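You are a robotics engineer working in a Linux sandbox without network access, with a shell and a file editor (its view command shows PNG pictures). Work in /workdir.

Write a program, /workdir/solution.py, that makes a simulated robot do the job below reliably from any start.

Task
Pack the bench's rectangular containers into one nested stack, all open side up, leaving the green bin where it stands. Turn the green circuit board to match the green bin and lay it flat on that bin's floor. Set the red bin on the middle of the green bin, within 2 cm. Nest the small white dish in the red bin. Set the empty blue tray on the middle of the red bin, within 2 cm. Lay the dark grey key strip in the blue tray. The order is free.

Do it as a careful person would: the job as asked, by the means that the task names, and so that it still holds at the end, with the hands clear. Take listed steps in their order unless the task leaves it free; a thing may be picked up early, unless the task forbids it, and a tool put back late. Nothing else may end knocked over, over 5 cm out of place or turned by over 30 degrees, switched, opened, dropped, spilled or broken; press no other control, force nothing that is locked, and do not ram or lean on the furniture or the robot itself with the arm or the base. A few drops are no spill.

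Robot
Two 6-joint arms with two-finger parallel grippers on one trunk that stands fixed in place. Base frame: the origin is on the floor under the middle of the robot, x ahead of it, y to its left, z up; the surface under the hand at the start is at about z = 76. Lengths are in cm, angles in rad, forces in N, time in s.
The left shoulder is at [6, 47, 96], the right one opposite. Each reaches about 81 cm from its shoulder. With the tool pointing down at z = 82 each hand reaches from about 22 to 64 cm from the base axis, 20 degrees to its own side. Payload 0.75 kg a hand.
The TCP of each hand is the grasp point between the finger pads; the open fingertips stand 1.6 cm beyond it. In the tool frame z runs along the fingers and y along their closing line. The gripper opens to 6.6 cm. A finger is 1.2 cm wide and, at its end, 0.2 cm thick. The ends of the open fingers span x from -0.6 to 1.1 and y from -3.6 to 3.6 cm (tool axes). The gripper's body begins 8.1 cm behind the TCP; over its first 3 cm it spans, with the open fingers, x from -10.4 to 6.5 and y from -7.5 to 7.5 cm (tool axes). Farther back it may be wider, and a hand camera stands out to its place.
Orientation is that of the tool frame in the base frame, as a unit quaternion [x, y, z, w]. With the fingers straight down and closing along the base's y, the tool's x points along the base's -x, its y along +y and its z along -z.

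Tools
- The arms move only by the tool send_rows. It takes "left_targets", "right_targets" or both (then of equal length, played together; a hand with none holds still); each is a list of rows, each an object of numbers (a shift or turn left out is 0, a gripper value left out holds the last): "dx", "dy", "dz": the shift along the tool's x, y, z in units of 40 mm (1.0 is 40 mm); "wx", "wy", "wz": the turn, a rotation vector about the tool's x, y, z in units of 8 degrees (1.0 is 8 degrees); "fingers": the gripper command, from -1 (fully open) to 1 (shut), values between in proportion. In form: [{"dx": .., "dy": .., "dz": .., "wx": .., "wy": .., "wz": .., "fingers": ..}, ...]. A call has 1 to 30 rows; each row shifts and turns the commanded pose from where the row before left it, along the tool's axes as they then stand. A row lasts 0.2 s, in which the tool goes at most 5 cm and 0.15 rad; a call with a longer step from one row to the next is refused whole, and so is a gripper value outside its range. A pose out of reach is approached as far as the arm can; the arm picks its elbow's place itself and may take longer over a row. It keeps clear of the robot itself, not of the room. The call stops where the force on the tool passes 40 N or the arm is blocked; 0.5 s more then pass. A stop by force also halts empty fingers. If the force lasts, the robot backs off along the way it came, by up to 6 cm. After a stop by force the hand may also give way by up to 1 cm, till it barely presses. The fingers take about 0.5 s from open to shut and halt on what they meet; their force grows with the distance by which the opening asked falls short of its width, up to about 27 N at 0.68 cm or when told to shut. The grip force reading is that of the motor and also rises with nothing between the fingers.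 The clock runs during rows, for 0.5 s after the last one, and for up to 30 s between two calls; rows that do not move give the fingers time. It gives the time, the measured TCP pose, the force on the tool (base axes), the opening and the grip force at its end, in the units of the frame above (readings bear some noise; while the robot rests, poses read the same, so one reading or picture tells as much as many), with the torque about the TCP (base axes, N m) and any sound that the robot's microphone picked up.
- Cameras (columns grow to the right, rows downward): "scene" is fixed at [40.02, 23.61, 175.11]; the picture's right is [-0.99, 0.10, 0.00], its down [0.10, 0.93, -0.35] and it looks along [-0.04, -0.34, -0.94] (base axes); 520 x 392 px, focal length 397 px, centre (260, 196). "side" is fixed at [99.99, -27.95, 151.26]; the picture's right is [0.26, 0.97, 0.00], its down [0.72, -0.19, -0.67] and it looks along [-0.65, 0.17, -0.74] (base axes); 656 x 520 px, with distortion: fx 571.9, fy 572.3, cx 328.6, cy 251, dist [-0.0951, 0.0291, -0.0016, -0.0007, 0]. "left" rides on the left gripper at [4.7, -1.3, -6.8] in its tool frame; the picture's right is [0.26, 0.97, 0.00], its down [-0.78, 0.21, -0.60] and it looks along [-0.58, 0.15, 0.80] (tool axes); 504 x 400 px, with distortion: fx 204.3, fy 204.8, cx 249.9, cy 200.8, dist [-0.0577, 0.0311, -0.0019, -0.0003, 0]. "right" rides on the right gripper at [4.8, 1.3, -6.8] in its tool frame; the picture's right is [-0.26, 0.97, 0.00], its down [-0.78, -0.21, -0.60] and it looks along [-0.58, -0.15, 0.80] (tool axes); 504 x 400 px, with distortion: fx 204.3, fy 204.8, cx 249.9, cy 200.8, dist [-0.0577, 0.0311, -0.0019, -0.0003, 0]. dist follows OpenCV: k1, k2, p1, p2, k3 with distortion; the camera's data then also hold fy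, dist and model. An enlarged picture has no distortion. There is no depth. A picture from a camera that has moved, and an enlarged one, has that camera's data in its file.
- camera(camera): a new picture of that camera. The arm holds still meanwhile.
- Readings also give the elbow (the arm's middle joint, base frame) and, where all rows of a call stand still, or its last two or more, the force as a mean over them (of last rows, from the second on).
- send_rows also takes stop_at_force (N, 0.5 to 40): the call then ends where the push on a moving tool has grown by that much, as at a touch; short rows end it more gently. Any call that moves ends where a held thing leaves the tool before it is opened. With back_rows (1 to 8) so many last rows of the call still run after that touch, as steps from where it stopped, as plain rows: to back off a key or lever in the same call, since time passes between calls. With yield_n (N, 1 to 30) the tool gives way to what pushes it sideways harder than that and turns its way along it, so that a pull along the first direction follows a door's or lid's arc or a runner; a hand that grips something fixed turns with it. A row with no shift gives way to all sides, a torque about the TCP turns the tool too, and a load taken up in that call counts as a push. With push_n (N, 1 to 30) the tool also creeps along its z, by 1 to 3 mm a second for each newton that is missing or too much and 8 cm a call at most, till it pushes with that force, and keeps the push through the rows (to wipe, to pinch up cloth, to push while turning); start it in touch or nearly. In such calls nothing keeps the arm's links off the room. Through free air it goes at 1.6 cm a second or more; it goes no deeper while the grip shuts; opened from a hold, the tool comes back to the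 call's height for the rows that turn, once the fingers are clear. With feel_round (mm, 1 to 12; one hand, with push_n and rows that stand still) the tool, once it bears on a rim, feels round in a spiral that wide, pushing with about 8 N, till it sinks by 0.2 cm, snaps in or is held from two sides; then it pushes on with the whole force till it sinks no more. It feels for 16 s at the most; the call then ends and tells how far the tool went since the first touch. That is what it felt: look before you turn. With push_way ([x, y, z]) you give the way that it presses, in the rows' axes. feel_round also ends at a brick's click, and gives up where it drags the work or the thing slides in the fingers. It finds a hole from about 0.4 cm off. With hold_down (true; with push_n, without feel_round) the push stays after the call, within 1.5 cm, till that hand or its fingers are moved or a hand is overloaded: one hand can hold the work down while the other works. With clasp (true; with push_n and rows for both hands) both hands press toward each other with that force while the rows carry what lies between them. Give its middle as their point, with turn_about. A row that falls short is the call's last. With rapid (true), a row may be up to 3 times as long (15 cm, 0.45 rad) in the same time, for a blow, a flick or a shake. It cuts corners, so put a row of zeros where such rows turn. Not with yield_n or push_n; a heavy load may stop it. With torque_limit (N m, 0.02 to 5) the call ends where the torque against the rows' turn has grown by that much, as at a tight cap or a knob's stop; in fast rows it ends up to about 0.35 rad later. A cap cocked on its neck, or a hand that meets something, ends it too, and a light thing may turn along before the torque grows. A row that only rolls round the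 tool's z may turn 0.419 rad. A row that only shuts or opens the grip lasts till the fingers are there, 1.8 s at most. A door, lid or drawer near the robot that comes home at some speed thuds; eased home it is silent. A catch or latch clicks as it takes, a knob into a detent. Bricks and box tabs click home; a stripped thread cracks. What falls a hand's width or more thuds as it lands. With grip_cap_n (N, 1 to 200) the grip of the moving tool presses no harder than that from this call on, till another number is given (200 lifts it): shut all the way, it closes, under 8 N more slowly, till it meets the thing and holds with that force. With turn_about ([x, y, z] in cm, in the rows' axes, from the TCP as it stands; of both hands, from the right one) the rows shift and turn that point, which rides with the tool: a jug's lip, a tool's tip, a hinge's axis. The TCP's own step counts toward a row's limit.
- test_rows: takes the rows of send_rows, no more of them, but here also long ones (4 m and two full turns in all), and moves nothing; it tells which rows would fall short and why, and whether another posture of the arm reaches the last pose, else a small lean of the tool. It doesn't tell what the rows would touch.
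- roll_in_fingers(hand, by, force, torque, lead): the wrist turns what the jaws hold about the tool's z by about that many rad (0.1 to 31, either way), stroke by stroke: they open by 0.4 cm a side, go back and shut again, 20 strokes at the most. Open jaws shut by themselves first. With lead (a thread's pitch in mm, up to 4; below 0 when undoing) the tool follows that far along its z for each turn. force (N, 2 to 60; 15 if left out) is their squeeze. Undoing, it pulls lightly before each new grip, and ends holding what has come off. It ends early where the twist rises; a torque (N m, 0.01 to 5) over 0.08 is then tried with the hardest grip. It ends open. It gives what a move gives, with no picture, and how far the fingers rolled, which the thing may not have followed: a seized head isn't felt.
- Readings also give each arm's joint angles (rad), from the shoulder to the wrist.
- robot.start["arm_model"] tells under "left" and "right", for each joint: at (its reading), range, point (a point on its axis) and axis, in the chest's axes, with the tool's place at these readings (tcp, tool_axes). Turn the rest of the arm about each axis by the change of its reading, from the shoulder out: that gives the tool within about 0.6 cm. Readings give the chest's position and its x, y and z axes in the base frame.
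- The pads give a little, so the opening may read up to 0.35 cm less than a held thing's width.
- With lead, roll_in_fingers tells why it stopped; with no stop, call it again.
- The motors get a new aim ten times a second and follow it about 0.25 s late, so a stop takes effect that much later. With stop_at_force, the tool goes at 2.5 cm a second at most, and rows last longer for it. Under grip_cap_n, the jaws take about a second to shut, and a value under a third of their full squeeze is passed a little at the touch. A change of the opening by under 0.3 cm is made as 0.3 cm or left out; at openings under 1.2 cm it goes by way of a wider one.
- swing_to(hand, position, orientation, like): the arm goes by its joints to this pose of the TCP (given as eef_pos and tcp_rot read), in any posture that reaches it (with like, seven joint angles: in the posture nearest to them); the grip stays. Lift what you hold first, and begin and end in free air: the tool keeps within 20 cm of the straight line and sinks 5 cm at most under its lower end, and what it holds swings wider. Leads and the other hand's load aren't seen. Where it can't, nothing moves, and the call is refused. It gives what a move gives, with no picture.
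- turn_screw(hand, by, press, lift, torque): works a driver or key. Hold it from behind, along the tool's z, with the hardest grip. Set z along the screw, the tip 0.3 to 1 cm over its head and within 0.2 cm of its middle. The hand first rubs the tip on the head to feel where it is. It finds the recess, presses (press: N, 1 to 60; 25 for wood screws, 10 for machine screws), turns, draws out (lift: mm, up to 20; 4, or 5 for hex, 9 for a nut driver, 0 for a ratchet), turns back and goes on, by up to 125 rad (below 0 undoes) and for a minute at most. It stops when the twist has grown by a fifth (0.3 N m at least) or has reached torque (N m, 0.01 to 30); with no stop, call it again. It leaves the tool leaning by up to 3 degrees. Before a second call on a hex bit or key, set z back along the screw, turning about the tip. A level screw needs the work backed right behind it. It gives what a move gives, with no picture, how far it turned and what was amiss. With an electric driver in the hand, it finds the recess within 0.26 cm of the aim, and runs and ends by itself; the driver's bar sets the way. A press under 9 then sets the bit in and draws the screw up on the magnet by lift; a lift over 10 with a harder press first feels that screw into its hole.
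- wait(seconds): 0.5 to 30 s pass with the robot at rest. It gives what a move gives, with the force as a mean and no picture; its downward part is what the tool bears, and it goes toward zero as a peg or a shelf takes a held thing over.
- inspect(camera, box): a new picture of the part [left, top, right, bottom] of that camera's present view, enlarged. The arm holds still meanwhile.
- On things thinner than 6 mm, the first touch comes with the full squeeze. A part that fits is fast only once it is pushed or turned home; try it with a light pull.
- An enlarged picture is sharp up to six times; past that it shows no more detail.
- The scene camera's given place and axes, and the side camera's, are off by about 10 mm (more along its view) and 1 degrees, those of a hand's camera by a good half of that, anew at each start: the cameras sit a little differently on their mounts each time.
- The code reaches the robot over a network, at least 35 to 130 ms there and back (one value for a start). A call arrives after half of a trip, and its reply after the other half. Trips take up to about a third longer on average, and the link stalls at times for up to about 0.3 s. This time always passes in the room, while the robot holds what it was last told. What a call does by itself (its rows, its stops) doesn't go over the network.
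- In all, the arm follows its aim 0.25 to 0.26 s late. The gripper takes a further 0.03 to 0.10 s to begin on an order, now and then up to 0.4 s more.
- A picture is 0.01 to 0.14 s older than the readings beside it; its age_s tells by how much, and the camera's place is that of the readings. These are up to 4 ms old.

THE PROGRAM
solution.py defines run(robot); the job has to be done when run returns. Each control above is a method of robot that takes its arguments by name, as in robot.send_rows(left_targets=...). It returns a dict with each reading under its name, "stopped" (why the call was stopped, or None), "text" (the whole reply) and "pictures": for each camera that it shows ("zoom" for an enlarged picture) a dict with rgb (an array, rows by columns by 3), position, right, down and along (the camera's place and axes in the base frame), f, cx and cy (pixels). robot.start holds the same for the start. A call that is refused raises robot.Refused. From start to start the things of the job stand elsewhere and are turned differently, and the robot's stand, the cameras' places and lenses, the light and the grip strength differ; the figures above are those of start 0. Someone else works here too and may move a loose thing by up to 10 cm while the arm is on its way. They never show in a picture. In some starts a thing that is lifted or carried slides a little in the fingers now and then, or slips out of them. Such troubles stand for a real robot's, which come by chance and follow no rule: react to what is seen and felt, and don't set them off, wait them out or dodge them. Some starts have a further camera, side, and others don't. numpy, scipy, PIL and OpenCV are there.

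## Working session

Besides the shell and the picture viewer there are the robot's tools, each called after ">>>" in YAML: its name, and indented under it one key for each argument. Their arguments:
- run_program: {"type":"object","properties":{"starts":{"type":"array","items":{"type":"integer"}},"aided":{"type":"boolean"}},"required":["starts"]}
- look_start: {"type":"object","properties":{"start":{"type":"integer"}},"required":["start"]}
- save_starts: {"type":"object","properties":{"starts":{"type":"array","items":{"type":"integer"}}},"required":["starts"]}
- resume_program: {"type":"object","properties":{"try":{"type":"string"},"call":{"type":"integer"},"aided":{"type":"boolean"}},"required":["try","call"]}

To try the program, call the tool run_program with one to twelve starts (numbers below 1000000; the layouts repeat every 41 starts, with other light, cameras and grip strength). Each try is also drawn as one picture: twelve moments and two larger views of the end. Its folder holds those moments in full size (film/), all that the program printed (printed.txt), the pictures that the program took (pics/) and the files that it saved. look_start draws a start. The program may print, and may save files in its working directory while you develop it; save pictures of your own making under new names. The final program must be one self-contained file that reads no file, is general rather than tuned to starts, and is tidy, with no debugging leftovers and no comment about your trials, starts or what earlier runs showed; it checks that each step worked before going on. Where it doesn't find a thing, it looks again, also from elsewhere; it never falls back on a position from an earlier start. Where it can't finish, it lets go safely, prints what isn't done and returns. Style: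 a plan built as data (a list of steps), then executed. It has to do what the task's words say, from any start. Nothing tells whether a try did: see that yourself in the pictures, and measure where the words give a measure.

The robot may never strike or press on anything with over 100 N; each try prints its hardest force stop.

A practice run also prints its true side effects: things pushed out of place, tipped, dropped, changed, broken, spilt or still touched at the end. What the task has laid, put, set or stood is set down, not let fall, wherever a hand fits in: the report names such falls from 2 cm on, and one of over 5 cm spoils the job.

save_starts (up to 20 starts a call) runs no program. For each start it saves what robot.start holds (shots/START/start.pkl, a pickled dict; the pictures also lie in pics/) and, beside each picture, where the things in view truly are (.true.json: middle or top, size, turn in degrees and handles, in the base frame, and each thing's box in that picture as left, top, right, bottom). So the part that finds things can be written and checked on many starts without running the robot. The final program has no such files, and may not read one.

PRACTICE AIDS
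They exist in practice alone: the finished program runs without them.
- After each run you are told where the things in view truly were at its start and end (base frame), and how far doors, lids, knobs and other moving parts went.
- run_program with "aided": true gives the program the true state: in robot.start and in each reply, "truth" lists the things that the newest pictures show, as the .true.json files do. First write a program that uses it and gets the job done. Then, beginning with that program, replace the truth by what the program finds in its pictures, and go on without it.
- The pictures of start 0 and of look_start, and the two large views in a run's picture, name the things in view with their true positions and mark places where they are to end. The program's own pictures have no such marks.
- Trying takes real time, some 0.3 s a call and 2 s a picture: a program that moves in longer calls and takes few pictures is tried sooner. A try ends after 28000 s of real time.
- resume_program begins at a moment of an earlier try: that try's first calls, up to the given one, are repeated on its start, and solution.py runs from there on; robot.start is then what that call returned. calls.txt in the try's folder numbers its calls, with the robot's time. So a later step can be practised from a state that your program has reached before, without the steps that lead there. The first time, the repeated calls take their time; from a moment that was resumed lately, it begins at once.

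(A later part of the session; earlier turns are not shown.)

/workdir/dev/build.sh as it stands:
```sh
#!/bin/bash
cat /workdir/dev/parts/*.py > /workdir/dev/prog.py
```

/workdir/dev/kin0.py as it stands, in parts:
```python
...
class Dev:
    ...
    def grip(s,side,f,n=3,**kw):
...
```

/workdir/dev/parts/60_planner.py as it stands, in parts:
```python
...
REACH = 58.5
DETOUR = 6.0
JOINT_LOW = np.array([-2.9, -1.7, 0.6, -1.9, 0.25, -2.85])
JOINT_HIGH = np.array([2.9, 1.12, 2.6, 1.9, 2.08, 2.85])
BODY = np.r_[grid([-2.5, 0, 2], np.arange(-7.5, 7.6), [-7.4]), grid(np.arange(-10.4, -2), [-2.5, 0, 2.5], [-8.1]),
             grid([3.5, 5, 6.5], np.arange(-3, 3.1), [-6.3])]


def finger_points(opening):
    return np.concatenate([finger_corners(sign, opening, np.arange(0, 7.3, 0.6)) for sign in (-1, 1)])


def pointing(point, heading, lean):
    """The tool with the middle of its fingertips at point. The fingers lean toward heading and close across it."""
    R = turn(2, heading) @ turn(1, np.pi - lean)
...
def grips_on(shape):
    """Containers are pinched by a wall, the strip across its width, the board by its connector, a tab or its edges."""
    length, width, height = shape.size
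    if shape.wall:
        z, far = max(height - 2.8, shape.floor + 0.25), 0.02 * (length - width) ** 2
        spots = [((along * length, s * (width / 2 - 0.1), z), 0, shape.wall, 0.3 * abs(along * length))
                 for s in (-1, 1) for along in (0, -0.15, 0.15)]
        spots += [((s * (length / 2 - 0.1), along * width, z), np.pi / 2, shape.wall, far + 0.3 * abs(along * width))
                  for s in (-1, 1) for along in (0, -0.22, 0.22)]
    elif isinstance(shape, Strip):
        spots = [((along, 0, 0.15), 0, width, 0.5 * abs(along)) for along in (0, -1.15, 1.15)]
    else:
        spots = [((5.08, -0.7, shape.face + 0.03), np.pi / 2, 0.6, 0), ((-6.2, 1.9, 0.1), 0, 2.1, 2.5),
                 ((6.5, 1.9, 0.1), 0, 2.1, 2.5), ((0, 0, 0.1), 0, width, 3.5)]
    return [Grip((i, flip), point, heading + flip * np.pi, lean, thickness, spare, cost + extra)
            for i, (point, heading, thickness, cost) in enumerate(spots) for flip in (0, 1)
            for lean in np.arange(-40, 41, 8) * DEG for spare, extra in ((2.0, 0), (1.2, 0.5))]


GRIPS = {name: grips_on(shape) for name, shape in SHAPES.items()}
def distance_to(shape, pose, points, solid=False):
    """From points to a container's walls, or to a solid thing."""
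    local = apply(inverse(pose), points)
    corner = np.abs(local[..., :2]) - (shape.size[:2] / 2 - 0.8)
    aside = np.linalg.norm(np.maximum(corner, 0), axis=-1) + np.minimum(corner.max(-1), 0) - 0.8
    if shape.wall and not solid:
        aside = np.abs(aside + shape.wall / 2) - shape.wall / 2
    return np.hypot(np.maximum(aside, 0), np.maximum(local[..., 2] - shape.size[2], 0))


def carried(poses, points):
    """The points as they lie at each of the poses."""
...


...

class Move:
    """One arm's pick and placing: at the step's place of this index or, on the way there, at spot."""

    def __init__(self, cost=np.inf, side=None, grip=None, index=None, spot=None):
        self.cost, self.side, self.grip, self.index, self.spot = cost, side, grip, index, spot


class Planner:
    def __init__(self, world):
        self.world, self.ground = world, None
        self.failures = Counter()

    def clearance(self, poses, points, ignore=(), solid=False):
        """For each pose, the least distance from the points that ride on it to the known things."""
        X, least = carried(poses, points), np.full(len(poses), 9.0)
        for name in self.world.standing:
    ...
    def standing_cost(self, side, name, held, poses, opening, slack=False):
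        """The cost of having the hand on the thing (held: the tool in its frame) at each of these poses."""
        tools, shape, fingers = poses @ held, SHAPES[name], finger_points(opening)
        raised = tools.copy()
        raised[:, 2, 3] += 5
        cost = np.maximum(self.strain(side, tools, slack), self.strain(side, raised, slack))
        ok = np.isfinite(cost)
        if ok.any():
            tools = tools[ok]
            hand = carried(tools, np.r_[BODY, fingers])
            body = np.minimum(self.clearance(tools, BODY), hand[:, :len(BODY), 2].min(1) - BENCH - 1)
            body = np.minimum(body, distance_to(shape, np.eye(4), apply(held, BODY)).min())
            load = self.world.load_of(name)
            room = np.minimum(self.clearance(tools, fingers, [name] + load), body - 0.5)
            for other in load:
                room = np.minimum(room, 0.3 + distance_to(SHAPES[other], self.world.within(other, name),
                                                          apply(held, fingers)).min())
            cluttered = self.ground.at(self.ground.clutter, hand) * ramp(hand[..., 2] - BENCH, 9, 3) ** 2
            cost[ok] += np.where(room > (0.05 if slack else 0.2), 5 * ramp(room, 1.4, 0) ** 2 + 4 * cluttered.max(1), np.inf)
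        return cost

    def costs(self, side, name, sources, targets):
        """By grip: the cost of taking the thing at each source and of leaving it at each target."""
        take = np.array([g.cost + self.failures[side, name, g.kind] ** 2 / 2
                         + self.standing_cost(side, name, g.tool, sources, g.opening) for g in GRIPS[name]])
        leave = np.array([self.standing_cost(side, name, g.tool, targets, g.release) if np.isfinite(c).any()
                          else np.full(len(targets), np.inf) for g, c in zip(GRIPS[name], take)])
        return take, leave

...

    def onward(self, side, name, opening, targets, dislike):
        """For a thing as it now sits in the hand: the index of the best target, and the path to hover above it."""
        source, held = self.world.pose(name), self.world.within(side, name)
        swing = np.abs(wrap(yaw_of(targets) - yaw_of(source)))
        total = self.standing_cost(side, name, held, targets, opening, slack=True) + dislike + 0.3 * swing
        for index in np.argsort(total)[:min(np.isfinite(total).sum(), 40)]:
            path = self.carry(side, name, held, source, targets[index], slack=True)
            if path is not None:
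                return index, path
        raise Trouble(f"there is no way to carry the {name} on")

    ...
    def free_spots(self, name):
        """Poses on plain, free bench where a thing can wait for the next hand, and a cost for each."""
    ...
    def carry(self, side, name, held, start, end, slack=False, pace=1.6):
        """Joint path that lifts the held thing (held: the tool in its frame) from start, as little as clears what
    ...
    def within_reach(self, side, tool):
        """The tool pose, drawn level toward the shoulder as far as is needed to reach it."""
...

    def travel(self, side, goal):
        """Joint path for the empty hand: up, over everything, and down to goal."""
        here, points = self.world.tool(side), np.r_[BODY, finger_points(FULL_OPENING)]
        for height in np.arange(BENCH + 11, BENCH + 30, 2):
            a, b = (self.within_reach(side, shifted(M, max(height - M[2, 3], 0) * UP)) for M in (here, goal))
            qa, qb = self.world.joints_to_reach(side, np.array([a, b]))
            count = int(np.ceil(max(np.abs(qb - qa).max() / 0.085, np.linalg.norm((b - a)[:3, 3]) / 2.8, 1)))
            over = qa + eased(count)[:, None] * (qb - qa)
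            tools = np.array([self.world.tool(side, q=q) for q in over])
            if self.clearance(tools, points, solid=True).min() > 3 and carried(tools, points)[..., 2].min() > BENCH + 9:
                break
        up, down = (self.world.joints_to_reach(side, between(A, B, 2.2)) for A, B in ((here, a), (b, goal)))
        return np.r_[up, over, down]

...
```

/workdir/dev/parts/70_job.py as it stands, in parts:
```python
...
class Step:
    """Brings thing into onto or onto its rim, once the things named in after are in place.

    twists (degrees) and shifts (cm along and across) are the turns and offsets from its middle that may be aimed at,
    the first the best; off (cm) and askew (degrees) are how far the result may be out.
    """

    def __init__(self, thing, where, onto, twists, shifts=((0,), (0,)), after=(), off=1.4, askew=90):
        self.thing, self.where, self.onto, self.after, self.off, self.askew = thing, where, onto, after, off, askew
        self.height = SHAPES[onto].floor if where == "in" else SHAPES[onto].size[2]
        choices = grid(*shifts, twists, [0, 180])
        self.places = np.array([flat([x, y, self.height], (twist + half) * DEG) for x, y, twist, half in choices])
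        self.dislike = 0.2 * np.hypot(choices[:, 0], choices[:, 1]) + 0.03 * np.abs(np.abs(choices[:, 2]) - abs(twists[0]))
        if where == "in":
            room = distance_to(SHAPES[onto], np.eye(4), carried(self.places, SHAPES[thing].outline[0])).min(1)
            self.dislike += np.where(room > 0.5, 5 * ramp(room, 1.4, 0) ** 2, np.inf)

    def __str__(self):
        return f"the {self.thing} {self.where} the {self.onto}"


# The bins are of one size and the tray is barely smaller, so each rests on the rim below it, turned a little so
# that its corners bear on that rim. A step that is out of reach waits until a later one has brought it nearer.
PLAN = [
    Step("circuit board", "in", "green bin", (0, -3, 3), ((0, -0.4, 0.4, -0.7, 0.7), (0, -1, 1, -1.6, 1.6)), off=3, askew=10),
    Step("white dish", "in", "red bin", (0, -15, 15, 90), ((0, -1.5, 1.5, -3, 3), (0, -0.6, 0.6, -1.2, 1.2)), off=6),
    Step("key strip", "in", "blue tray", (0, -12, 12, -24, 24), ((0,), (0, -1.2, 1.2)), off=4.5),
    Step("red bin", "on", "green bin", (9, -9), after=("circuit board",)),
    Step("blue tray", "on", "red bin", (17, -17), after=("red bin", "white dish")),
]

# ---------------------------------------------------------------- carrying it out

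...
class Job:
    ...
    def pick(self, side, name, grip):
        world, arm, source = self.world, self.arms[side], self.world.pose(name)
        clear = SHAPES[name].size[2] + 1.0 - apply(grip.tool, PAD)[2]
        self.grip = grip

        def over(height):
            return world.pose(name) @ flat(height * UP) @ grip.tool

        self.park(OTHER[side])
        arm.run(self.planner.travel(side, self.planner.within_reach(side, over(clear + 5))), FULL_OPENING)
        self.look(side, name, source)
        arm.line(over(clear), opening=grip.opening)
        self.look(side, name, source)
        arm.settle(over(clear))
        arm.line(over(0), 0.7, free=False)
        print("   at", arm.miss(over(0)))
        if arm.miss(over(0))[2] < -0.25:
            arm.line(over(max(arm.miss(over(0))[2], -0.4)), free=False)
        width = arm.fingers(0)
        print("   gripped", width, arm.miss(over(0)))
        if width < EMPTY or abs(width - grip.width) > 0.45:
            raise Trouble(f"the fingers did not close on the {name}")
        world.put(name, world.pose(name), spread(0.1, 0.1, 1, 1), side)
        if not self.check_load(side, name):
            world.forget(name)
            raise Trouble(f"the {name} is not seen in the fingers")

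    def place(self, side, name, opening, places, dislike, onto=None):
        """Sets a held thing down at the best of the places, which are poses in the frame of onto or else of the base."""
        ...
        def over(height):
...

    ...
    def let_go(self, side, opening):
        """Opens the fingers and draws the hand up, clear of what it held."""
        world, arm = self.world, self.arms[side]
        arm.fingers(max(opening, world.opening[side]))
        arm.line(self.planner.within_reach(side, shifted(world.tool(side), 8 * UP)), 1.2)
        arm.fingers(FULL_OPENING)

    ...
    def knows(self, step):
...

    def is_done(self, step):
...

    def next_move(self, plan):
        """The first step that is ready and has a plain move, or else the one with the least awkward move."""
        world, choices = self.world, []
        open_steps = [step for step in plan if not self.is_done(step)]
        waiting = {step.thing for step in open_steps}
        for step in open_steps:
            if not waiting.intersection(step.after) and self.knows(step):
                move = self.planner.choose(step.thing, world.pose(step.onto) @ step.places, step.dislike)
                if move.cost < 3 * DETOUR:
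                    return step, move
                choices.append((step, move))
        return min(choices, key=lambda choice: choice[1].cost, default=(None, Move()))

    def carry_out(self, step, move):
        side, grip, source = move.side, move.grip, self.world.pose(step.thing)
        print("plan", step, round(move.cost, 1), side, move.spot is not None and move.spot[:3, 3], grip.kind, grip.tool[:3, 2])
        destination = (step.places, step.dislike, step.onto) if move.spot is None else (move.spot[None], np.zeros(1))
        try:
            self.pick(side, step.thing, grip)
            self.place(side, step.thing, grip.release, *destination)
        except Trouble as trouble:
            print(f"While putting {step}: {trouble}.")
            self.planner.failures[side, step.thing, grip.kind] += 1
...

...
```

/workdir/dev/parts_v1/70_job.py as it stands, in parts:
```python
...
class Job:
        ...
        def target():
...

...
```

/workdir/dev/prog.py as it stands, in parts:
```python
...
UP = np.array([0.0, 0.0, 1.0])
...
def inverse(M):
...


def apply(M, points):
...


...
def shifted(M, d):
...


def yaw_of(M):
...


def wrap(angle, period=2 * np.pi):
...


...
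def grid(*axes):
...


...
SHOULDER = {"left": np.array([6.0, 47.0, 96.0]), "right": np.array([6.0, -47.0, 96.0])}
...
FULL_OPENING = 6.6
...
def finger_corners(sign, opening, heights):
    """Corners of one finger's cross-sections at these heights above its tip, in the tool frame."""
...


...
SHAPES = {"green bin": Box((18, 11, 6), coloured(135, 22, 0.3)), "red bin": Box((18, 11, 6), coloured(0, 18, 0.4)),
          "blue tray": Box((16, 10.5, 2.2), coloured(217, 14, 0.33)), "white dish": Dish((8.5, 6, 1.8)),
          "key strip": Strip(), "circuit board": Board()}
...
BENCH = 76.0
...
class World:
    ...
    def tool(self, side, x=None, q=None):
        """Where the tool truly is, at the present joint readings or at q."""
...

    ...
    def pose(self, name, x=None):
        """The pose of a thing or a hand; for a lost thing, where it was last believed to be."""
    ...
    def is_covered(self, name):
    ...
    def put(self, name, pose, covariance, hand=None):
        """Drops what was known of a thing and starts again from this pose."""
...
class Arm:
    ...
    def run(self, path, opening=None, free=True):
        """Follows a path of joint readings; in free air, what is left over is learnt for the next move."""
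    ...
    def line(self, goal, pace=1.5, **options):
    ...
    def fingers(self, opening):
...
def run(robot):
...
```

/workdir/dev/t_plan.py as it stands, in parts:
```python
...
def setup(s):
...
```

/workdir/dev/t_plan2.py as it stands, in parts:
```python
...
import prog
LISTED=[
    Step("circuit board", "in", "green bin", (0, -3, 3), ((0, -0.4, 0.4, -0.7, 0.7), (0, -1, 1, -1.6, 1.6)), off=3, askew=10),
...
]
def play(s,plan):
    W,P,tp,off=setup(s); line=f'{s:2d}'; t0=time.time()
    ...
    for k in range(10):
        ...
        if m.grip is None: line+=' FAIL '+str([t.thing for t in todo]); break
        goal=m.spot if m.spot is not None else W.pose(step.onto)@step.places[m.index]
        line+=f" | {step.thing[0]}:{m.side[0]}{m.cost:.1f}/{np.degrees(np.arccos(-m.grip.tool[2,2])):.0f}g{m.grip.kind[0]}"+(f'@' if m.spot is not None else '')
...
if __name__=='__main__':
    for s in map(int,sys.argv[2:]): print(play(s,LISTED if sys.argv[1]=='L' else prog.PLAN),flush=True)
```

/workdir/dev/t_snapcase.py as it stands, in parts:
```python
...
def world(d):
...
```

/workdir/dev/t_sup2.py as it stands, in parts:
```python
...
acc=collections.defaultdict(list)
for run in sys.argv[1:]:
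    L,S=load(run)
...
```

View /workdir/viz/t.png

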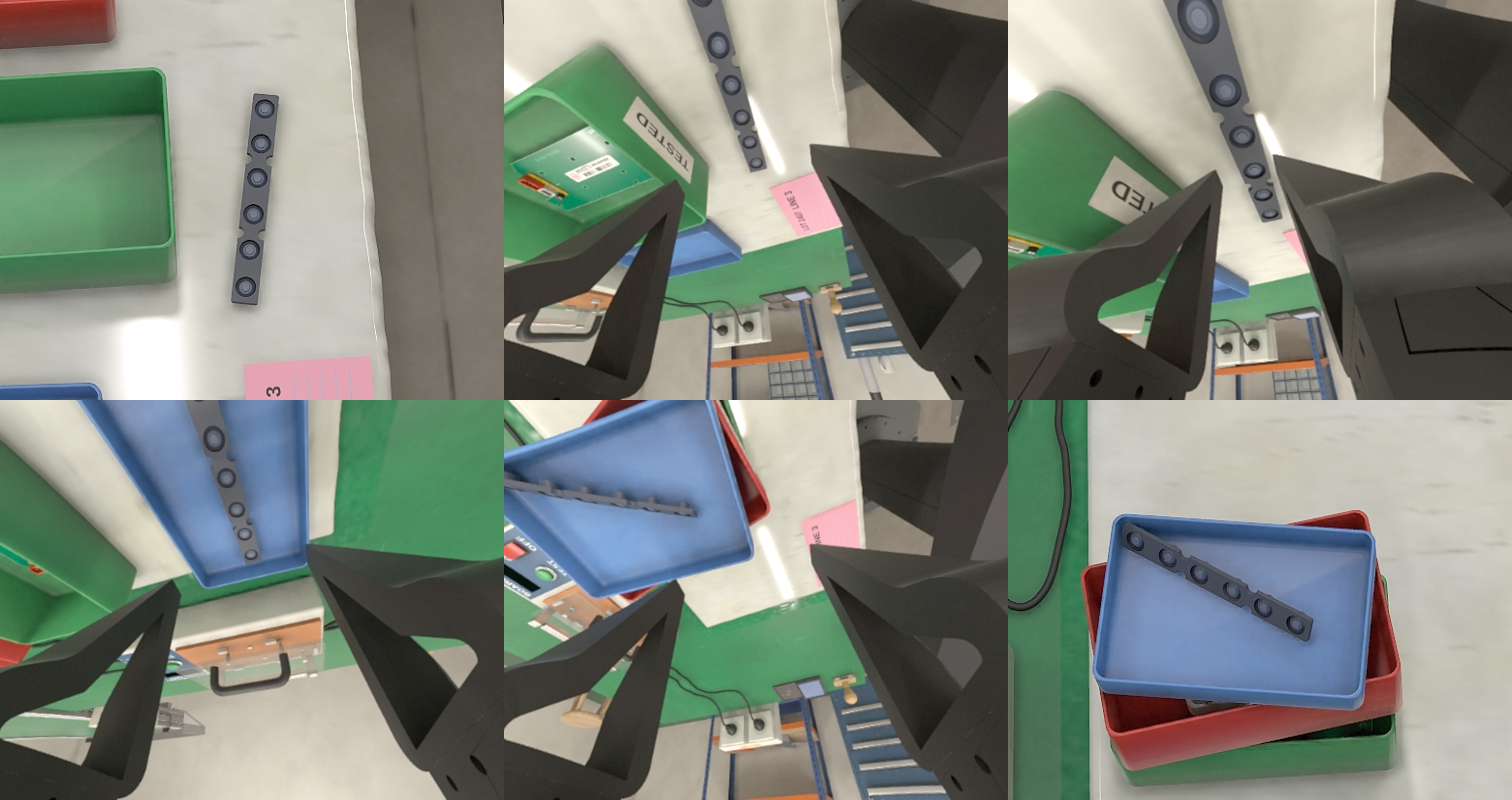

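```bash
cd /workdir/dev; export OMP_NUM_THREADS=1 OPENBLAS_NUM_THREADS=1; cp -r parts parts_v3; python - <<'EOF'
import re
def sub(path,old,new):
    s=open(path).read(); assert s.count(old)==1,(path,old,s.count(old)); open(path,'w').write(s.replace(old,new))
P='parts/60_planner.py'; J='parts/70_job.py'
sub(P,'''DETOUR = 6.0
''','''DETOUR, MAKING_ROOM, AWKWARD = 6.0, 2.5, 14.0  # costs of moves
''')
sub(P,'''             grid([3.5, 5, 6.5], np.arange(-3, 3.1), [-6.3])]
''','''             grid([3.5, 5, 6.5], np.arange(-3, 3.1), [-6.3]), grid([-10.4, -6, 3], [-2.5, 0, 2.5], [-12.5]),
             grid([-2.5, 2], [-7.5, 7.5], [-10]), grid([-2.5, 2.5], [-2.5, 2.5], [-16, -20])]
''')
sub(P,'''    return np.concatenate([finger_corners(sign, opening, np.arange(0, 7.3, 0.6)) for sign in (-1, 1)])
''','''    return np.concatenate([finger_corners(sign, opening, np.arange(0, 7.3, 0.6)) for sign in (-1, 1)])


OPEN_HAND = np.r_[BODY, finger_points(FULL_OPENING)]
''')
sub(P,"0.5 * abs(along)) for along in (0, -1.15, 1.15)]","0.4 * abs(along)) for along in (0, -1.15, 1.15, -3.6, 3.6)]")
sub(P,'''            room = np.minimum(self.clearance(tools, fingers, [name] + load), body - 0.5)
''','''            room = np.minimum(self.clearance(tools, fingers, [name] + load), 0.6 * (body - 0.3))
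''')
s=open(P).read()
a=s.index('    def costs(self'); b=s.index('    def onward(self')
s=s[:a]+'''    def taking_costs(self, side, name, sources):
        """By grip: the cost of taking the thing at each source."""
        return np.array([g.cost + self.failures[side, name, g.kind] ** 2 / 2
                         + self.standing_cost(side, name, g.tool, sources, g.opening) for g in GRIPS[name]])

    def leaving_costs(self, side, name, targets, usable):
        """By grip: the cost of leaving the thing at each target."""
        return np.array([self.standing_cost(side, name, g.tool, targets, g.release) if ok else np.full(len(targets), np.inf)
                         for g, ok in zip(GRIPS[name], usable)])

    def best_move(self, name, targets, dislike):
        """The cheapest way of bringing a thing to one of the targets, by either arm and any grip."""
        source, best = self.world.pose(name), Move()
        swing = np.abs(wrap(yaw_of(targets) - yaw_of(source)))
        for side in ("right", "left"):
            take = self.taking_costs(side, name, source[None])
            total = take + self.leaving_costs(side, name, targets, take[:, 0] + dislike.min() < best.cost) + dislike + 0.3 * swing
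            for _ in range(25):
                g, t = np.unravel_index(total.argmin(), total.shape)
                if total[g, t] >= best.cost:
                    break
                if self.carry(side, name, GRIPS[name][g].tool, source, targets[t]) is not None:
                    best = Move(total[g, t], side, GRIPS[name][g], t)
                total[g, np.abs(swing - swing[t]) < 0.1] = np.inf
        return best

    def targets(self, step):
        return self.world.pose(step.onto) @ step.places

    def costs_from(self, step, spots):
        """What a step would cost the right arm if its thing lay at each of the spots."""
        leave = (self.leaving_costs("right", step.thing, self.targets(step), GRIPS[step.thing]) + step.dislike).min(1)
        return np.min([g.cost + cost + self.standing_cost("right", step.thing, g.tool, spots, g.opening)
                       for g, cost in zip(GRIPS[step.thing], leave) if g.cost + cost < (leave + [g.cost for g in GRIPS[step.thing]]).min() + 4]
                      + [np.full(len(spots), np.inf)], 0)

    def futures(self, steps):
        """Planners for the bench as it may be after these steps, with the twists to one side or to the other."""
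        futures = [copy.deepcopy(self), copy.deepcopy(self)]
        for future, index in zip(futures, (0, -1)):
            for step in steps:
                future.world.put(step.thing, future.targets(step)[index], np.eye(6))
        return futures

    def choose(self, step, futures, detour):
        """The move for a step whose turn comes in one of these futures: straight to a target when that time comes,
        or else now to a free spot from which the right arm can go on."""
        best = max((future.best_move(step.thing, future.targets(step), step.dislike) for future in futures),
                   key=lambda move: move.cost)
        spots, cramped = self.free_spots(step.thing) if best.cost > detour + 2 else ([], [])
        if len(spots):
            onward = detour + cramped + np.max([future.costs_from(step, spots) for future in futures], 0)
            good = np.argsort(onward)[:600]
            move = self.best_move(step.thing, spots[good], onward[good])
            if move.cost < best.cost:
                return Move(move.cost, move.side, move.grip, spot=spots[good[move.index]])
        return best

'''+s[b:]
open(P,'w').write(s)
sub(P,'''        here, points = self.world.tool(side), np.r_[BODY, finger_points(FULL_OPENING)]
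''','''        here = self.world.tool(side)
''')
sub(P,"if self.clearance(tools, points, solid=True).min() > 3 and carried(tools, points)[..., 2].min() > BENCH + 9:","if self.clearance(tools, OPEN_HAND, solid=True).min() > 3 and carried(tools, OPEN_HAND)[..., 2].min() > BENCH + 9:")
sub(P,'''    def travel(self, side, goal):''','''    def clear_above(self, side, tool, least):
        """The tool pose raised by least, or by as much more as the wide open hand needs to be clear of everything."""
        poses = np.array([self.within_reach(side, shifted(tool, height * UP)) for height in least + np.arange(12)])
        return poses[np.argmax(self.clearance(poses, OPEN_HAND, solid=True) > 1)]

    def travel(self, side, goal):''')

sub(J,'''    """Brings thing into onto or onto its rim, once the things named in after are in place.''','''    """Brings thing into onto, or onto its rim.''')
sub(J,"shifts=((0,), (0,)), after=(), off=1.4, askew=90):","shifts=((0,), (0,)), off=1.4, askew=90):")
sub(J,"self.thing, self.where, self.onto, self.after, self.off, self.askew = thing, where, onto, after, off, askew","self.thing, self.where, self.onto, self.off, self.askew = thing, where, onto, off, askew")
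s=open(J).read()
a=s.index('# The bins are of one size'); b=s.index('# ---------------------------------------------------------------- carrying it out')
s=s[:a]+'''# The bins are of one size and the tray is barely smaller, so each rests on the rim below it, turned a little so
# that its corners bear on that rim.
PLAN = [
    Step("circuit board", "in", "green bin", (0, -3, 3), ((0, -0.4, 0.4, -0.7, 0.7), (0, -1, 1, -1.6, 1.6)), off=3, askew=10),
    Step("red bin", "on", "green bin", (9, -9)),
    Step("white dish", "in", "red bin", (0, -15, 15, 90), ((0, -1.5, 1.5, -3, 3), (0, -0.6, 0.6, -1.2, 1.2)), off=6),
    Step("blue tray", "on", "red bin", (17, -17)),
    Step("key strip", "in", "blue tray", (0, -12, 12, -24, 24), ((0,), (0, -1.2, 1.2, -2.4, 2.4)), off=4.5),
]

'''+s[b:]
a=s.index('    def next_move('); b=s.index('    def carry_out(')
s=s[:a]+'''    def next_move(self, plan):
        """The first open step and its move. Before the stack grows, the later steps are thought through: a thing
        that it would be in the way of is set aside, and one that could not be laid in at that height goes in now."""
        planner = self.planner
        steps = [step for step in plan if not self.is_done(step) and not self.world.is_covered(step.thing)]
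        if not steps or not self.knows(steps[0]):
            return None, Move()
        for i, step in enumerate(steps):
            if i and steps[0].where == "on" and self.knows(step):
                move = planner.choose(step, planner.futures(steps[:i]), MAKING_ROOM)
                early = move.cost > AWKWARD and step.where == "in"
                move = planner.choose(step, [planner], DETOUR) if early else move
                if move.grip and (early or move.spot is not None):
                    return step, move
        return steps[0], planner.choose(steps[0], [planner], DETOUR)

'''+s[b:]
open(J,'w').write(s)
sub(J,"self.planner.travel(side, self.planner.within_reach(side, over(clear + 5))), FULL_OPENING)","self.planner.travel(side, self.planner.clear_above(side, over(clear), 5)), FULL_OPENING)")
sub(J,"        arm.line(over(clear), opening=grip.opening)\n","        arm.fingers(grip.opening)\n        arm.line(over(clear))\n")
sub(J,"arm.line(self.planner.within_reach(side, shifted(world.tool(side), 8 * UP)), 1.2)","arm.line(self.planner.clear_above(side, world.tool(side), 8), 1.2)")
EOF
./build.sh; sed -i 's/goal=m.spot if m.spot is not None else W.pose(step.onto)@step.places\[m.index\]/goal=m.spot if m.spot is not None else W.pose(step.onto)@step.places[m.index]/; s/(f.@. if m.spot is not None else ..)/(f"@{m.spot[0,3]:.0f},{m.spot[1,3]:.0f}" if m.spot is not None else "")/' t_plan2.py; python - <<'EOF'
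s=open('t_plan2.py').read(); a=s.index('LISTED=['); b=s.index('def play'); s=s[:a]+s[b:]; s=s.replace("LISTED if sys.argv[1]=='L' else ","").replace("sys.argv[2:]","sys.argv[1:]"); open('t_plan2.py','w').write(s)
EOF
(python t_plan2.py $(seq 0 20) > /tmp/pa.txt 2>&1 &) ; timeout 560 python t_plan2.py $(seq 21 40) > /tmp/pb.txt 2>&1; cat /tmp/pa.txt /tmp/pb.txt
```

```text
 0 | c:l7.6/8g0@36,-4 | c:r1.7/8g0 | k:r4.4/8g0@38,-3 | r:r0.1/0g0 | w:r0.8/8g6 | b:r2.5/16g8 | k:r0.5/0g0 89s
 1 | c:r7.0/0g1 | r:r0.0/0g0 | w:r1.0/0g6 | b:r1.8/8g6 | k:r0.7/0g0 39s
 2 | c:l11.6/24g0@40,2 | c:r2.0/0g0 | r:r0.4/16g0 | w:r0.9/8g6 | b:r3.2/16g8 | k:r2.8/16g4 28s
 3 | c:l7.8/8g0@36,-6 | c:r1.1/0g0 | r:r0.6/8g0 | w:r0.9/8g6 | b:r3.1/8g6 | k:r4.4/0g0 73s
 4 | c:r7.9/24g0 | k:r6.9/16g2@33,-2 | r:r0.0/0g0 | w:r2.5/16g6 | b:r1.6/0g3 | k:r0.2/0g0 77s
 5 | c:l8.0/8g0@38,-4 | c:r1.8/8g0 | r:r0.1/0g0 | w:r0.7/8g6 | b:r2.2/16g6 | k:r1.7/8g0 48s
 6 | c:l8.1/8g0@36,-4 | c:r1.9/8g0 | k:r3.1/0g0@34,-3 | r:r0.1/8g0 | w:r1.0/8g6 | b:r2.0/16g6 | k:r0.8/16g0 71s
 7 | c:l13.3/8g0@40,-3 | c:r6.1/24g0 | k:r11.6/0g0@42,-6 | r:r2.0/16g6 | w:r1.7/16g9 | b:r3.8/32g6 | k:r4.2/32g1 48s
 8 | c:l8.0/8g0@38,-4 | c:r1.8/8g0 | r:r0.0/0g0 | w:r1.0/8g9 | b:r2.0/16g6 | k:r0.7/0g0 35s
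 9 | c:l10.1/8g1@38,-4 | c:r1.6/8g0 | r:r0.1/0g0 | w:r0.7/8g6 | b:r2.1/8g6 | k:r1.4/24g0 35s
21 | c:l12.2/16g0@40,4 | c:r1.1/8g0 | r:r0.7/0g0 | w:r0.7/8g6 | b:r4.1/24g8 | k:r3.2/24g1 27s
22 | c:l10.0/24g0@40,2 | c:r2.1/0g0 | r:r0.4/16g0 | w:r1.2/8g9 | b:r4.0/32g6 | k:r1.7/24g0 33s
23 | c:r5.1/24g0 | k:r4.4/16g4@32,-10 | r:r0.0/0g0 | w:r0.8/0g6 | b:r1.7/8g6 | k:r0.5/0g0 82s
24 | c:l8.3/8g0@36,-6 | c:r1.1/0g0 | r:r0.5/0g0 | w:r3.8/8g10 | b:r2.5/8g6 | k:r0.4/8g0 47s
25 | c:l12.5/24g0@38,-6 | c:r1.3/0g0 | r:r0.1/0g0 | w:r1.0/0g9 | b:r1.9/16g6 | k:r1.0/16g0 36s
26 | c:l7.7/8g0@30,9 | c:r1.8/8g0 | k:r4.2/8g0@30,-8 | r:r0.0/0g0 | w:r0.6/0g6 | b:r1.7/8g6 | k:r0.5/0g0 120s
27 | c:l8.1/0g0@30,9 | c:r1.9/8g0 | k:r6.1/24g3@34,-3 | r:r0.0/0g0 | w:r1.1/8g9 | b:r1.7/8g6 | k:r0.2/0g0 100s
28 | c:l7.6/16g0@33,-9 | c:r1.5/0g0 | r:r0.0/0g0 | w:r0.9/8g9 | b:r1.7/8g6 | k:r3.5/16g3 41s
29 | c:l7.9/8g0@38,-4 | c:r1.5/8g0 | b:r7.7/8g7@38,-4 | r:r0.1/8g0 | w:r0.7/0g6 | b:r2.3/8g3 | k:r1.5/16g0 55s
```

```bash
cd /workdir/dev; pgrep -af t_plan2; cat /tmp/pa.txt /tmp/pb.txt; diff <(cat parts/*.py) prog.py && echo built; sed -n '/def taking_costs/,/def onward/p' parts/60_planner.py; sed -n '/def next_move/,/def carry_out/p' parts/70_job.py
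```

```text
 0 | c:l7.6/8g0@36,-4 | c:r1.7/8g0 | k:r4.4/8g0@38,-3 | r:r0.1/0g0 | w:r0.8/8g6 | b:r2.5/16g8 | k:r0.5/0g0 89s
 1 | c:r7.0/0g1 | r:r0.0/0g0 | w:r1.0/0g6 | b:r1.8/8g6 | k:r0.7/0g0 39s
 2 | c:l11.6/24g0@40,2 | c:r2.0/0g0 | r:r0.4/16g0 | w:r0.9/8g6 | b:r3.2/16g8 | k:r2.8/16g4 28s
 3 | c:l7.8/8g0@36,-6 | c:r1.1/0g0 | r:r0.6/8g0 | w:r0.9/8g6 | b:r3.1/8g6 | k:r4.4/0g0 73s
 4 | c:r7.9/24g0 | k:r6.9/16g2@33,-2 | r:r0.0/0g0 | w:r2.5/16g6 | b:r1.6/0g3 | k:r0.2/0g0 77s
 5 | c:l8.0/8g0@38,-4 | c:r1.8/8g0 | r:r0.1/0g0 | w:r0.7/8g6 | b:r2.2/16g6 | k:r1.7/8g0 48s
 6 | c:l8.1/8g0@36,-4 | c:r1.9/8g0 | k:r3.1/0g0@34,-3 | r:r0.1/8g0 | w:r1.0/8g6 | b:r2.0/16g6 | k:r0.8/16g0 71s
 7 | c:l13.3/8g0@40,-3 | c:r6.1/24g0 | k:r11.6/0g0@42,-6 | r:r2.0/16g6 | w:r1.7/16g9 | b:r3.8/32g6 | k:r4.2/32g1 48s
 8 | c:l8.0/8g0@38,-4 | c:r1.8/8g0 | r:r0.0/0g0 | w:r1.0/8g9 | b:r2.0/16g6 | k:r0.7/0g0 35s
 9 | c:l10.1/8g1@38,-4 | c:r1.6/8g0 | r:r0.1/0g0 | w:r0.7/8g6 | b:r2.1/8g6 | k:r1.4/24g0 35s
10 | c:l11.0/24g0@40,2 | c:r2.4/0g0 | k:r5.8/16g0@40,0 | r:r0.4/16g0 | w:r1.8/16g9 | b:r3.3/32g6 | k:r1.4/24g0 44s
11 | c:l11.5/8g1@36,-4 | c:r1.6/0g0 | k:r5.3/16g0@34,-8 | r:r0.1/0g0 | w:r0.9/8g6 | b:r1.7/8g6 | k:r0.5/0g0 62s
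12 | c:l8.7/8g0@36,-6 | c:r1.6/0g0 | r:r0.0/0g0 | w:r1.6/16g9 | b:r1.6/8g6 | k:r4.6/0g4 90s
13 | c:l7.5/16g0@33,-9 | c:r1.5/8g0 | r:r0.0/0g0 | w:r0.8/8g6 | b:r1.6/8g6 | k:r2.0/24g0 49s
14 | c:l15.4/8g0@40,8 | c:r6.0/16g0 | k:r7.1/32g1 | r:r2.2/32g0 | w:r5.8/24g6 | b:r6.6/40g7 44s
15 | c:l11.4/8g0@40,-3 | c:r4.2/16g0 | r:r0.4/16g0 | w:r1.0/8g9 | b:r3.3/16g8 | k:r2.7/24g1 29s
16 | c:l10.6/32g0@40,-9 | c:r1.7/0g0 | k:r3.2/8g0@40,-9 | r:r0.0/0g0 | w:r0.7/0g6 | b:r2.1/16g6 | k:r0.5/8g0 55s
17 | c:l8.6/24g0@32,9 | c:r2.0/8g0 | k:r5.4/8g0@33,-8 | r:r0.0/0g0 | w:r1.0/8g6 | b:r1.8/8g6 | k:r0.3/0g0 58s
18 | c:l10.3/8g0@36,-4 | c:r2.3/8g0 | r:r0.1/8g0 | w:r1.1/0g6 | b:r2.5/8g6 | k:r1.5/16g2 20s
19 | c:l7.9/8g0@32,-9 | c:r1.4/0g0 | r:r0.0/0g0 | w:r0.7/8g9 | b:r1.6/8g0 | k:r3.4/8g0 30s
20 | c:l9.3/16g0@40,-4 | c:r3.2/16g0 | r:r0.4/16g0 | w:r1.2/16g6 | b:r3.9/32g8 | k:r1.7/24g0 17s
21 | c:l12.2/16g0@40,4 | c:r1.1/8g0 | r:r0.7/0g0 | w:r0.7/8g6 | b:r4.1/24g8 | k:r3.2/24g1 27s
22 | c:l10.0/24g0@40,2 | c:r2.1/0g0 | r:r0.4/16g0 | w:r1.2/8g9 | b:r4.0/32g6 | k:r1.7/24g0 33s
23 | c:r5.1/24g0 | k:r4.4/16g4@32,-10 | r:r0.0/0g0 | w:r0.8/0g6 | b:r1.7/8g6 | k:r0.5/0g0 82s
24 | c:l8.3/8g0@36,-6 | c:r1.1/0g0 | r:r0.5/0g0 | w:r3.8/8g10 | b:r2.5/8g6 | k:r0.4/8g0 47s
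25 | c:l12.5/24g0@38,-6 | c:r1.3/0g0 | r:r0.1/0g0 | w:r1.0/0g9 | b:r1.9/16g6 | k:r1.0/16g0 36s
26 | c:l7.7/8g0@30,9 | c:r1.8/8g0 | k:r4.2/8g0@30,-8 | r:r0.0/0g0 | w:r0.6/0g6 | b:r1.7/8g6 | k:r0.5/0g0 120s
27 | c:l8.1/0g0@30,9 | c:r1.9/8g0 | k:r6.1/24g3@34,-3 | r:r0.0/0g0 | w:r1.1/8g9 | b:r1.7/8g6 | k:r0.2/0g0 100s
28 | c:l7.6/16g0@33,-9 | c:r1.5/0g0 | r:r0.0/0g0 | w:r0.9/8g9 | b:r1.7/8g6 | k:r3.5/16g3 41s
29 | c:l7.9/8g0@38,-4 | c:r1.5/8g0 | b:r7.7/8g7@38,-4 | r:r0.1/8g0 | w:r0.7/0g6 | b:r2.3/8g3 | k:r1.5/16g0 55s
built
    def taking_costs(self, side, name, sources):
        """By grip: the cost of taking the thing at each source."""
        return np.array([g.cost + self.failures[side, name, g.kind] ** 2 / 2
                         + self.standing_cost(side, name, g.tool, sources, g.opening) for g in GRIPS[name]])

    def leaving_costs(self, side, name, targets, usable):
        """By grip: the cost of leaving the thing at each target."""
        return np.array([self.standing_cost(side, name, g.tool, targets, g.release) if ok else np.full(len(targets), np.inf)
                         for g, ok in zip(GRIPS[name], usable)])

    def best_move(self, name, targets, dislike):
        """The cheapest way of bringing a thing to one of the targets, by either arm and any grip."""
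        source, best = self.world.pose(name), Move()
        swing = np.abs(wrap(yaw_of(targets) - yaw_of(source)))
        for side in ("right", "left"):
            take = self.taking_costs(side, name, source[None])
            total = take + self.leaving_costs(side, name, targets, take[:, 0] + dislike.min() < best.cost) + dislike + 0.3 * swing
            for _ in range(25):
                g, t = np.unravel_index(total.argmin(), total.shape)
                if total[g, t] >= best.cost:
                    break
                if self.carry(side, name, GRIPS[name][g].tool, source, targets[t]) is not None:
                    best = Move(total[g, t], side, GRIPS[name][g], t)
                total[g, np.abs(swing - swing[t]) < 0.1] = np.inf
        return best

    def targets(self, step):
        return self.world.pose(step.onto) @ step.places

    def costs_from(self, step, spots):
        """What a step would cost the right arm if its thing lay at each of the spots."""
        leave = (self.leaving_costs("right", step.thing, self.targets(step), GRIPS[step.thing]) + step.dislike).min(1)
        return np.min([g.cost + cost + self.standing_cost("right", step.thing, g.tool, spots, g.opening)
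                       for g, cost in zip(GRIPS[step.thing], leave) if g.cost + cost < (leave + [g.cost for g in GRIPS[step.thing]]).min() + 4]
                      + [np.full(len(spots), np.inf)], 0)

    def futures(self, steps):
        """Planners for the bench as it may be after these steps, with the twists to one side or to the other."""
        futures = [copy.deepcopy(self), copy.deepcopy(self)]
        for future, index in zip(futures, (0, -1)):
            for step in steps:
                future.world.put(step.thing, future.targets(step)[index], np.eye(6))
        return futures

    def choose(self, step, futures, detour):
        """The move for a step whose turn comes in one of these futures: straight to a target when that time comes,
        or else now to a free spot from which the right arm can go on."""
        best = max((future.best_move(step.thing, future.targets(step), step.dislike) for future in futures),
                   key=lambda move: move.cost)
        spots, cramped = self.free_spots(step.thing) if best.cost > detour + 2 else ([], [])
        if len(spots):
            onward = detour + cramped + np.max([future.costs_from(step, spots) for future in futures], 0)
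            good = np.argsort(onward)[:600]
            move = self.best_move(step.thing, spots[good], onward[good])
            if move.cost < best.cost:
                return Move(move.cost, move.side, move.grip, spot=spots[good[move.index]])
        return best

    def onward(self, side, name, opening, targets, dislike):
    def next_move(self, plan):
        """The first open step and its move. Before the stack grows, the later steps are thought through: a thing
        that it would be in the way of is set aside, and one that could not be laid in at that height goes in now."""
        planner = self.planner
        steps = [step for step in plan if not self.is_done(step) and not self.world.is_covered(step.thing)]
        if not steps or not self.knows(steps[0]):
            return None, Move()
        for i, step in enumerate(steps):
            if i and steps[0].where == "on" and self.knows(step):
                move = planner.choose(step, planner.futures(steps[:i]), MAKING_ROOM)
                early = move.cost > AWKWARD and step.where == "in"
                move = planner.choose(step, [planner], DETOUR) if early else move
                if move.grip and (early or move.spot is not None):
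                    return step, move
        return steps[0], planner.choose(steps[0], [planner], DETOUR)

    def carry_out(self, step, move):
```

```bash
cd /workdir/dev; export OMP_NUM_THREADS=1 OPENBLAS_NUM_THREADS=1; python -c "
import cProfile,pstats
from t_plan2 import *
cProfile.run('print(play(26,prog.PLAN))','/tmp/prof')
pstats.Stats('/tmp/prof').sort_stats('cumtime').print_stats(18)
" | cut -c1-150 | tail -28; python -c "
from t_plan2 import *
W,P,tp,off=setup(26)
for n in SHAPES: print(n,len(GRIPS[n]),len(P.free_spots(n)[0]))
print(len(BODY),len(finger_points(1)))"
```

```text
Thu Dec 24 03:35:32 2026    /tmp/prof

         16861734 function calls (16113569 primitive calls) in 89.149 seconds

   Ordered by: cumulative time
   List reduced from 382 to 18 due to restriction <18>

   ncalls  tottime  percall  cumtime  percall filename:lineno(function)
        1    0.000    0.000   89.149   89.149 {built-in method builtins.exec}
        1    0.000    0.000   89.149   89.149 <string>:1(<module>)
        1    0.001    0.001   89.149   89.149 /workdir/dev/t_plan2.py:3(play)
        7    0.000    0.000   88.006   12.572 /workdir/dev/prog.py:1472(next_move)
       13    0.000    0.000   87.976    6.767 /workdir/dev/prog.py:1124(choose)
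    20630    0.958    0.000   87.282    0.004 /workdir/dev/prog.py:1059(standing_cost)
    20043    2.168    0.000   70.233    0.004 /workdir/dev/prog.py:1041(clearance)
   105161   17.169    0.000   62.250    0.001 /workdir/dev/prog.py:982(distance_to)
       22    0.007    0.000   60.347    2.743 /workdir/dev/prog.py:1090(best_move)
    79/19    0.000    0.000   53.423    2.812 {built-in method builtins.max}
       33    0.000    0.000   53.423    1.619 /workdir/dev/prog.py:1127(<genexpr>)
       47    0.029    0.001   52.770    1.123 /workdir/dev/prog.py:1085(leaving_costs)
   659836   37.626    0.000   37.626    0.000 {method 'reduce' of 'numpy.ufunc' objects}
        3    0.019    0.006   27.416    9.139 /workdir/dev/prog.py:1109(costs_from)
   115223    0.067    0.000   25.683    0.000 {method 'max' of 'numpy.ndarray' objects}
       44    0.050    0.001   12.230    0.278 /workdir/dev/prog.py:1080(taking_costs)


green bin 528 177
red bin 528 177
blue tray 528 359
white dish 528 1624
key strip 220 1696
circuit board 176 1982
117 104
```

```bash
cd /workdir/dev; export OMP_NUM_THREADS=1 OPENBLAS_NUM_THREADS=1; python - <<'EOF'
def sub(path,old,new):
    s=open(path).read(); assert s.count(old)==1,(path,old,s.count(old)); open(path,'w').write(s.replace(old,new))
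P='parts/60_planner.py'
sub(P,'''    local = apply(inverse(pose), points)
    corner = np.abs(local[..., :2]) - (shape.size[:2] / 2 - 0.8)
    aside = np.linalg.norm(np.maximum(corner, 0), axis=-1) + np.minimum(corner.max(-1), 0) - 0.8
''','''    x, y, z = (points @ row[:3] + row[3] for row in inverse(pose)[:3])
    x, y = np.abs(x) - shape.size[0] / 2 + 0.8, np.abs(y) - shape.size[1] / 2 + 0.8
    aside = np.sqrt(np.maximum(x, 0) ** 2 + np.maximum(y, 0) ** 2) + np.minimum(np.maximum(x, y), 0) - 0.8
''')
sub(P,"    return np.hypot(np.maximum(aside, 0), np.maximum(local[..., 2] - shape.size[2], 0))","    return np.sqrt(np.maximum(aside, 0) ** 2 + np.maximum(z - shape.size[2], 0) ** 2)")
s=open(P).read()
a=s.index('    def taking_costs(self'); b=s.index('    def futures(self')
s=s[:a]+'''    def taking_cost(self, side, name, grip, sources):
        cost = grip.cost + self.failures[side, name, grip.kind] ** 2 / 2
        return cost + self.standing_cost(side, name, grip.tool, sources, grip.opening)

    def best_move(self, name, targets, dislike):
        """The cheapest way of bringing a thing to one of the targets, by either arm and any grip."""
        source, best = self.world.pose(name), Move()
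        swing = np.abs(wrap(yaw_of(targets) - yaw_of(source)))
        takes = [Move(self.taking_cost(side, name, grip, source[None])[0], side, grip) for side in SHOULDER for grip in GRIPS[name]]
        for take, side, grip, _, _ in sorted(takes, key=lambda move: move.cost):
            if take + dislike.min() >= best.cost:
                break
            total = take + dislike + 0.3 * swing + self.standing_cost(side, name, grip.tool, targets, grip.release)
            while total.min() < best.cost:
                index = total.argmin()
                if self.carry(side, name, grip.tool, source, targets[index]) is not None:
                    best = Move(total[index], side, grip, index)
                total[np.abs(swing - swing[index]) < 0.4] = np.inf
        return best

    def targets(self, step):
        return self.world.pose(step.onto) @ step.places

    def costs_from(self, step, spots):
        """What a step would cost the right arm if its thing lay at each of the spots."""
        costs, targets = np.full(len(spots), np.inf), self.targets(step)
        for grip in sorted(GRIPS[step.thing], key=lambda grip: grip.cost):
            if grip.cost < costs.min() + 3:
                leave = (self.standing_cost("right", step.thing, grip.tool, targets, grip.release) + step.dislike).min()
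                if grip.cost + leave < costs.min() + 3:
                    costs = np.minimum(costs, leave + self.taking_cost("right", step.thing, grip, spots))
        return costs

'''+s[b:]
a=s.index('class Move:'); b=s.index('class Planner:')
s=s[:a]+'''# One arm's pick and placing: at the target of this index or, on the way there, at spot.
Move = namedtuple("Move", "cost side grip index spot", defaults=(np.inf, None, None, None, None))


'''+s[b:]
open(P,'w').write(s)
sub(P,"                return Move(move.cost, move.side, move.grip, spot=spots[good[move.index]])","                return move._replace(spot=spots[good[move.index]])")
EOF
./build.sh
(timeout 500 python t_plan2.py 0 4 7 12 14 26 29 30 31 32 33 > /tmp/pa.txt 2>&1 &) ; timeout 500 python t_plan2.py 34 35 36 37 38 39 40 2 3 10 > /tmp/pb.txt 2>&1; sleep 30; cat /tmp/pa.txt /tmp/pb.txt
```

```text
 0 | c:l7.6/8g0@36,-4 | c:r1.7/8g0 | k:r4.4/8g0@38,-3 | r:r0.1/0g0 | w:r0.8/8g6 | b:r2.5/16g8 | k:r0.5/0g0 15s
 4 | c:r7.9/24g0 | k:r6.9/16g2@33,-2 | r:r0.0/0g0 | w:r2.5/16g6 | b:r1.6/0g3 | k:r0.2/0g0 20s
 7 | c:l13.3/8g0@40,-3 | c:r6.1/24g0 | k:r11.6/0g0@42,-6 | r:r2.0/16g6 | w:r1.7/16g9 | b:r3.8/32g6 | k:r4.2/32g1 18s
12 | c:l8.7/8g0@36,-6 | c:r1.6/0g0 | r:r0.0/0g0 | w:r1.6/16g9 | b:r1.6/8g6 | k:r4.6/0g4 19s
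14 | c:l15.4/8g0@40,8 | c:r6.0/16g0 | k:r7.1/32g1 | r:r2.2/32g0 | w:r5.8/24g6 | b:r6.6/40g7 19s
26 | c:l7.7/8g0@30,9 | c:r1.8/8g0 | k:r4.2/8g0@30,-8 | r:r0.0/0g0 | w:r0.6/0g6 | b:r1.7/8g6 | k:r0.5/0g0 18s
29 | c:l7.9/8g0@38,-4 | c:r1.5/8g0 | b:r7.7/8g7@38,-4 | r:r0.1/8g0 | w:r0.7/0g6 | b:r2.3/8g3 | k:r1.5/16g0 15s
34 | c:l8.0/8g0@36,-4 | c:r1.7/8g0 | r:r0.0/0g0 | w:r1.1/8g9 | b:r2.1/16g6 | k:r0.6/8g0 8s
35 FAIL ['circuit board', 'red bin', 'white dish', 'blue tray', 'key strip'] 0s
36 | c:l7.5/8g0@38,-4 | c:r1.7/8g0 | r:r0.1/8g0 | w:r1.3/0g7 | b:r2.0/16g6 | k:r1.2/16g0 9s
37 | c:l8.0/0g0@42,0 | c:r1.4/8g0 | k:r7.8/16g2@38,-10 | r:r0.0/0g0 | w:r0.8/0g6 | b:r1.6/8g6 | k:r0.5/0g0 16s
38 | c:l13.4/8g0@40,3 | c:r2.8/8g0 | k:r9.5/8g3@40,2 | r:r0.0/0g0 | w:r1.1/8g9 | b:r1.6/8g6 | k:r0.7/16g0 14s
39 | c:l7.4/8g0@38,-4 | c:r1.8/8g0 | r:r0.1/0g0 | w:r1.5/0g9 | b:r2.9/16g8 | k:r2.0/8g0 7s
40 | c:l8.3/8g0@36,-6 | c:r1.1/0g0 | r:r0.4/0g3 | w:r1.3/8g9 | b:r3.0/8g6 | k:r4.3/0g0 12s
 2 | c:l11.6/24g0@40,2 | c:r2.0/0g0 | r:r0.4/16g0 | w:r0.9/8g6 | b:r3.2/16g8 | k:r2.8/16g4 8s
 3 | c:l7.8/8g0@36,-6 | c:r1.1/0g0 | r:r0.6/8g0 | w:r0.9/8g6 | b:r3.1/8g6 | k:r4.4/0g0 14s
10 | c:l11.0/24g0@40,2 | c:r2.4/0g0 | k:r5.8/16g0@40,0 | r:r0.4/16g0 | w:r1.8/16g9 | b:r3.3/32g6 | k:r1.4/24g0 14s
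```

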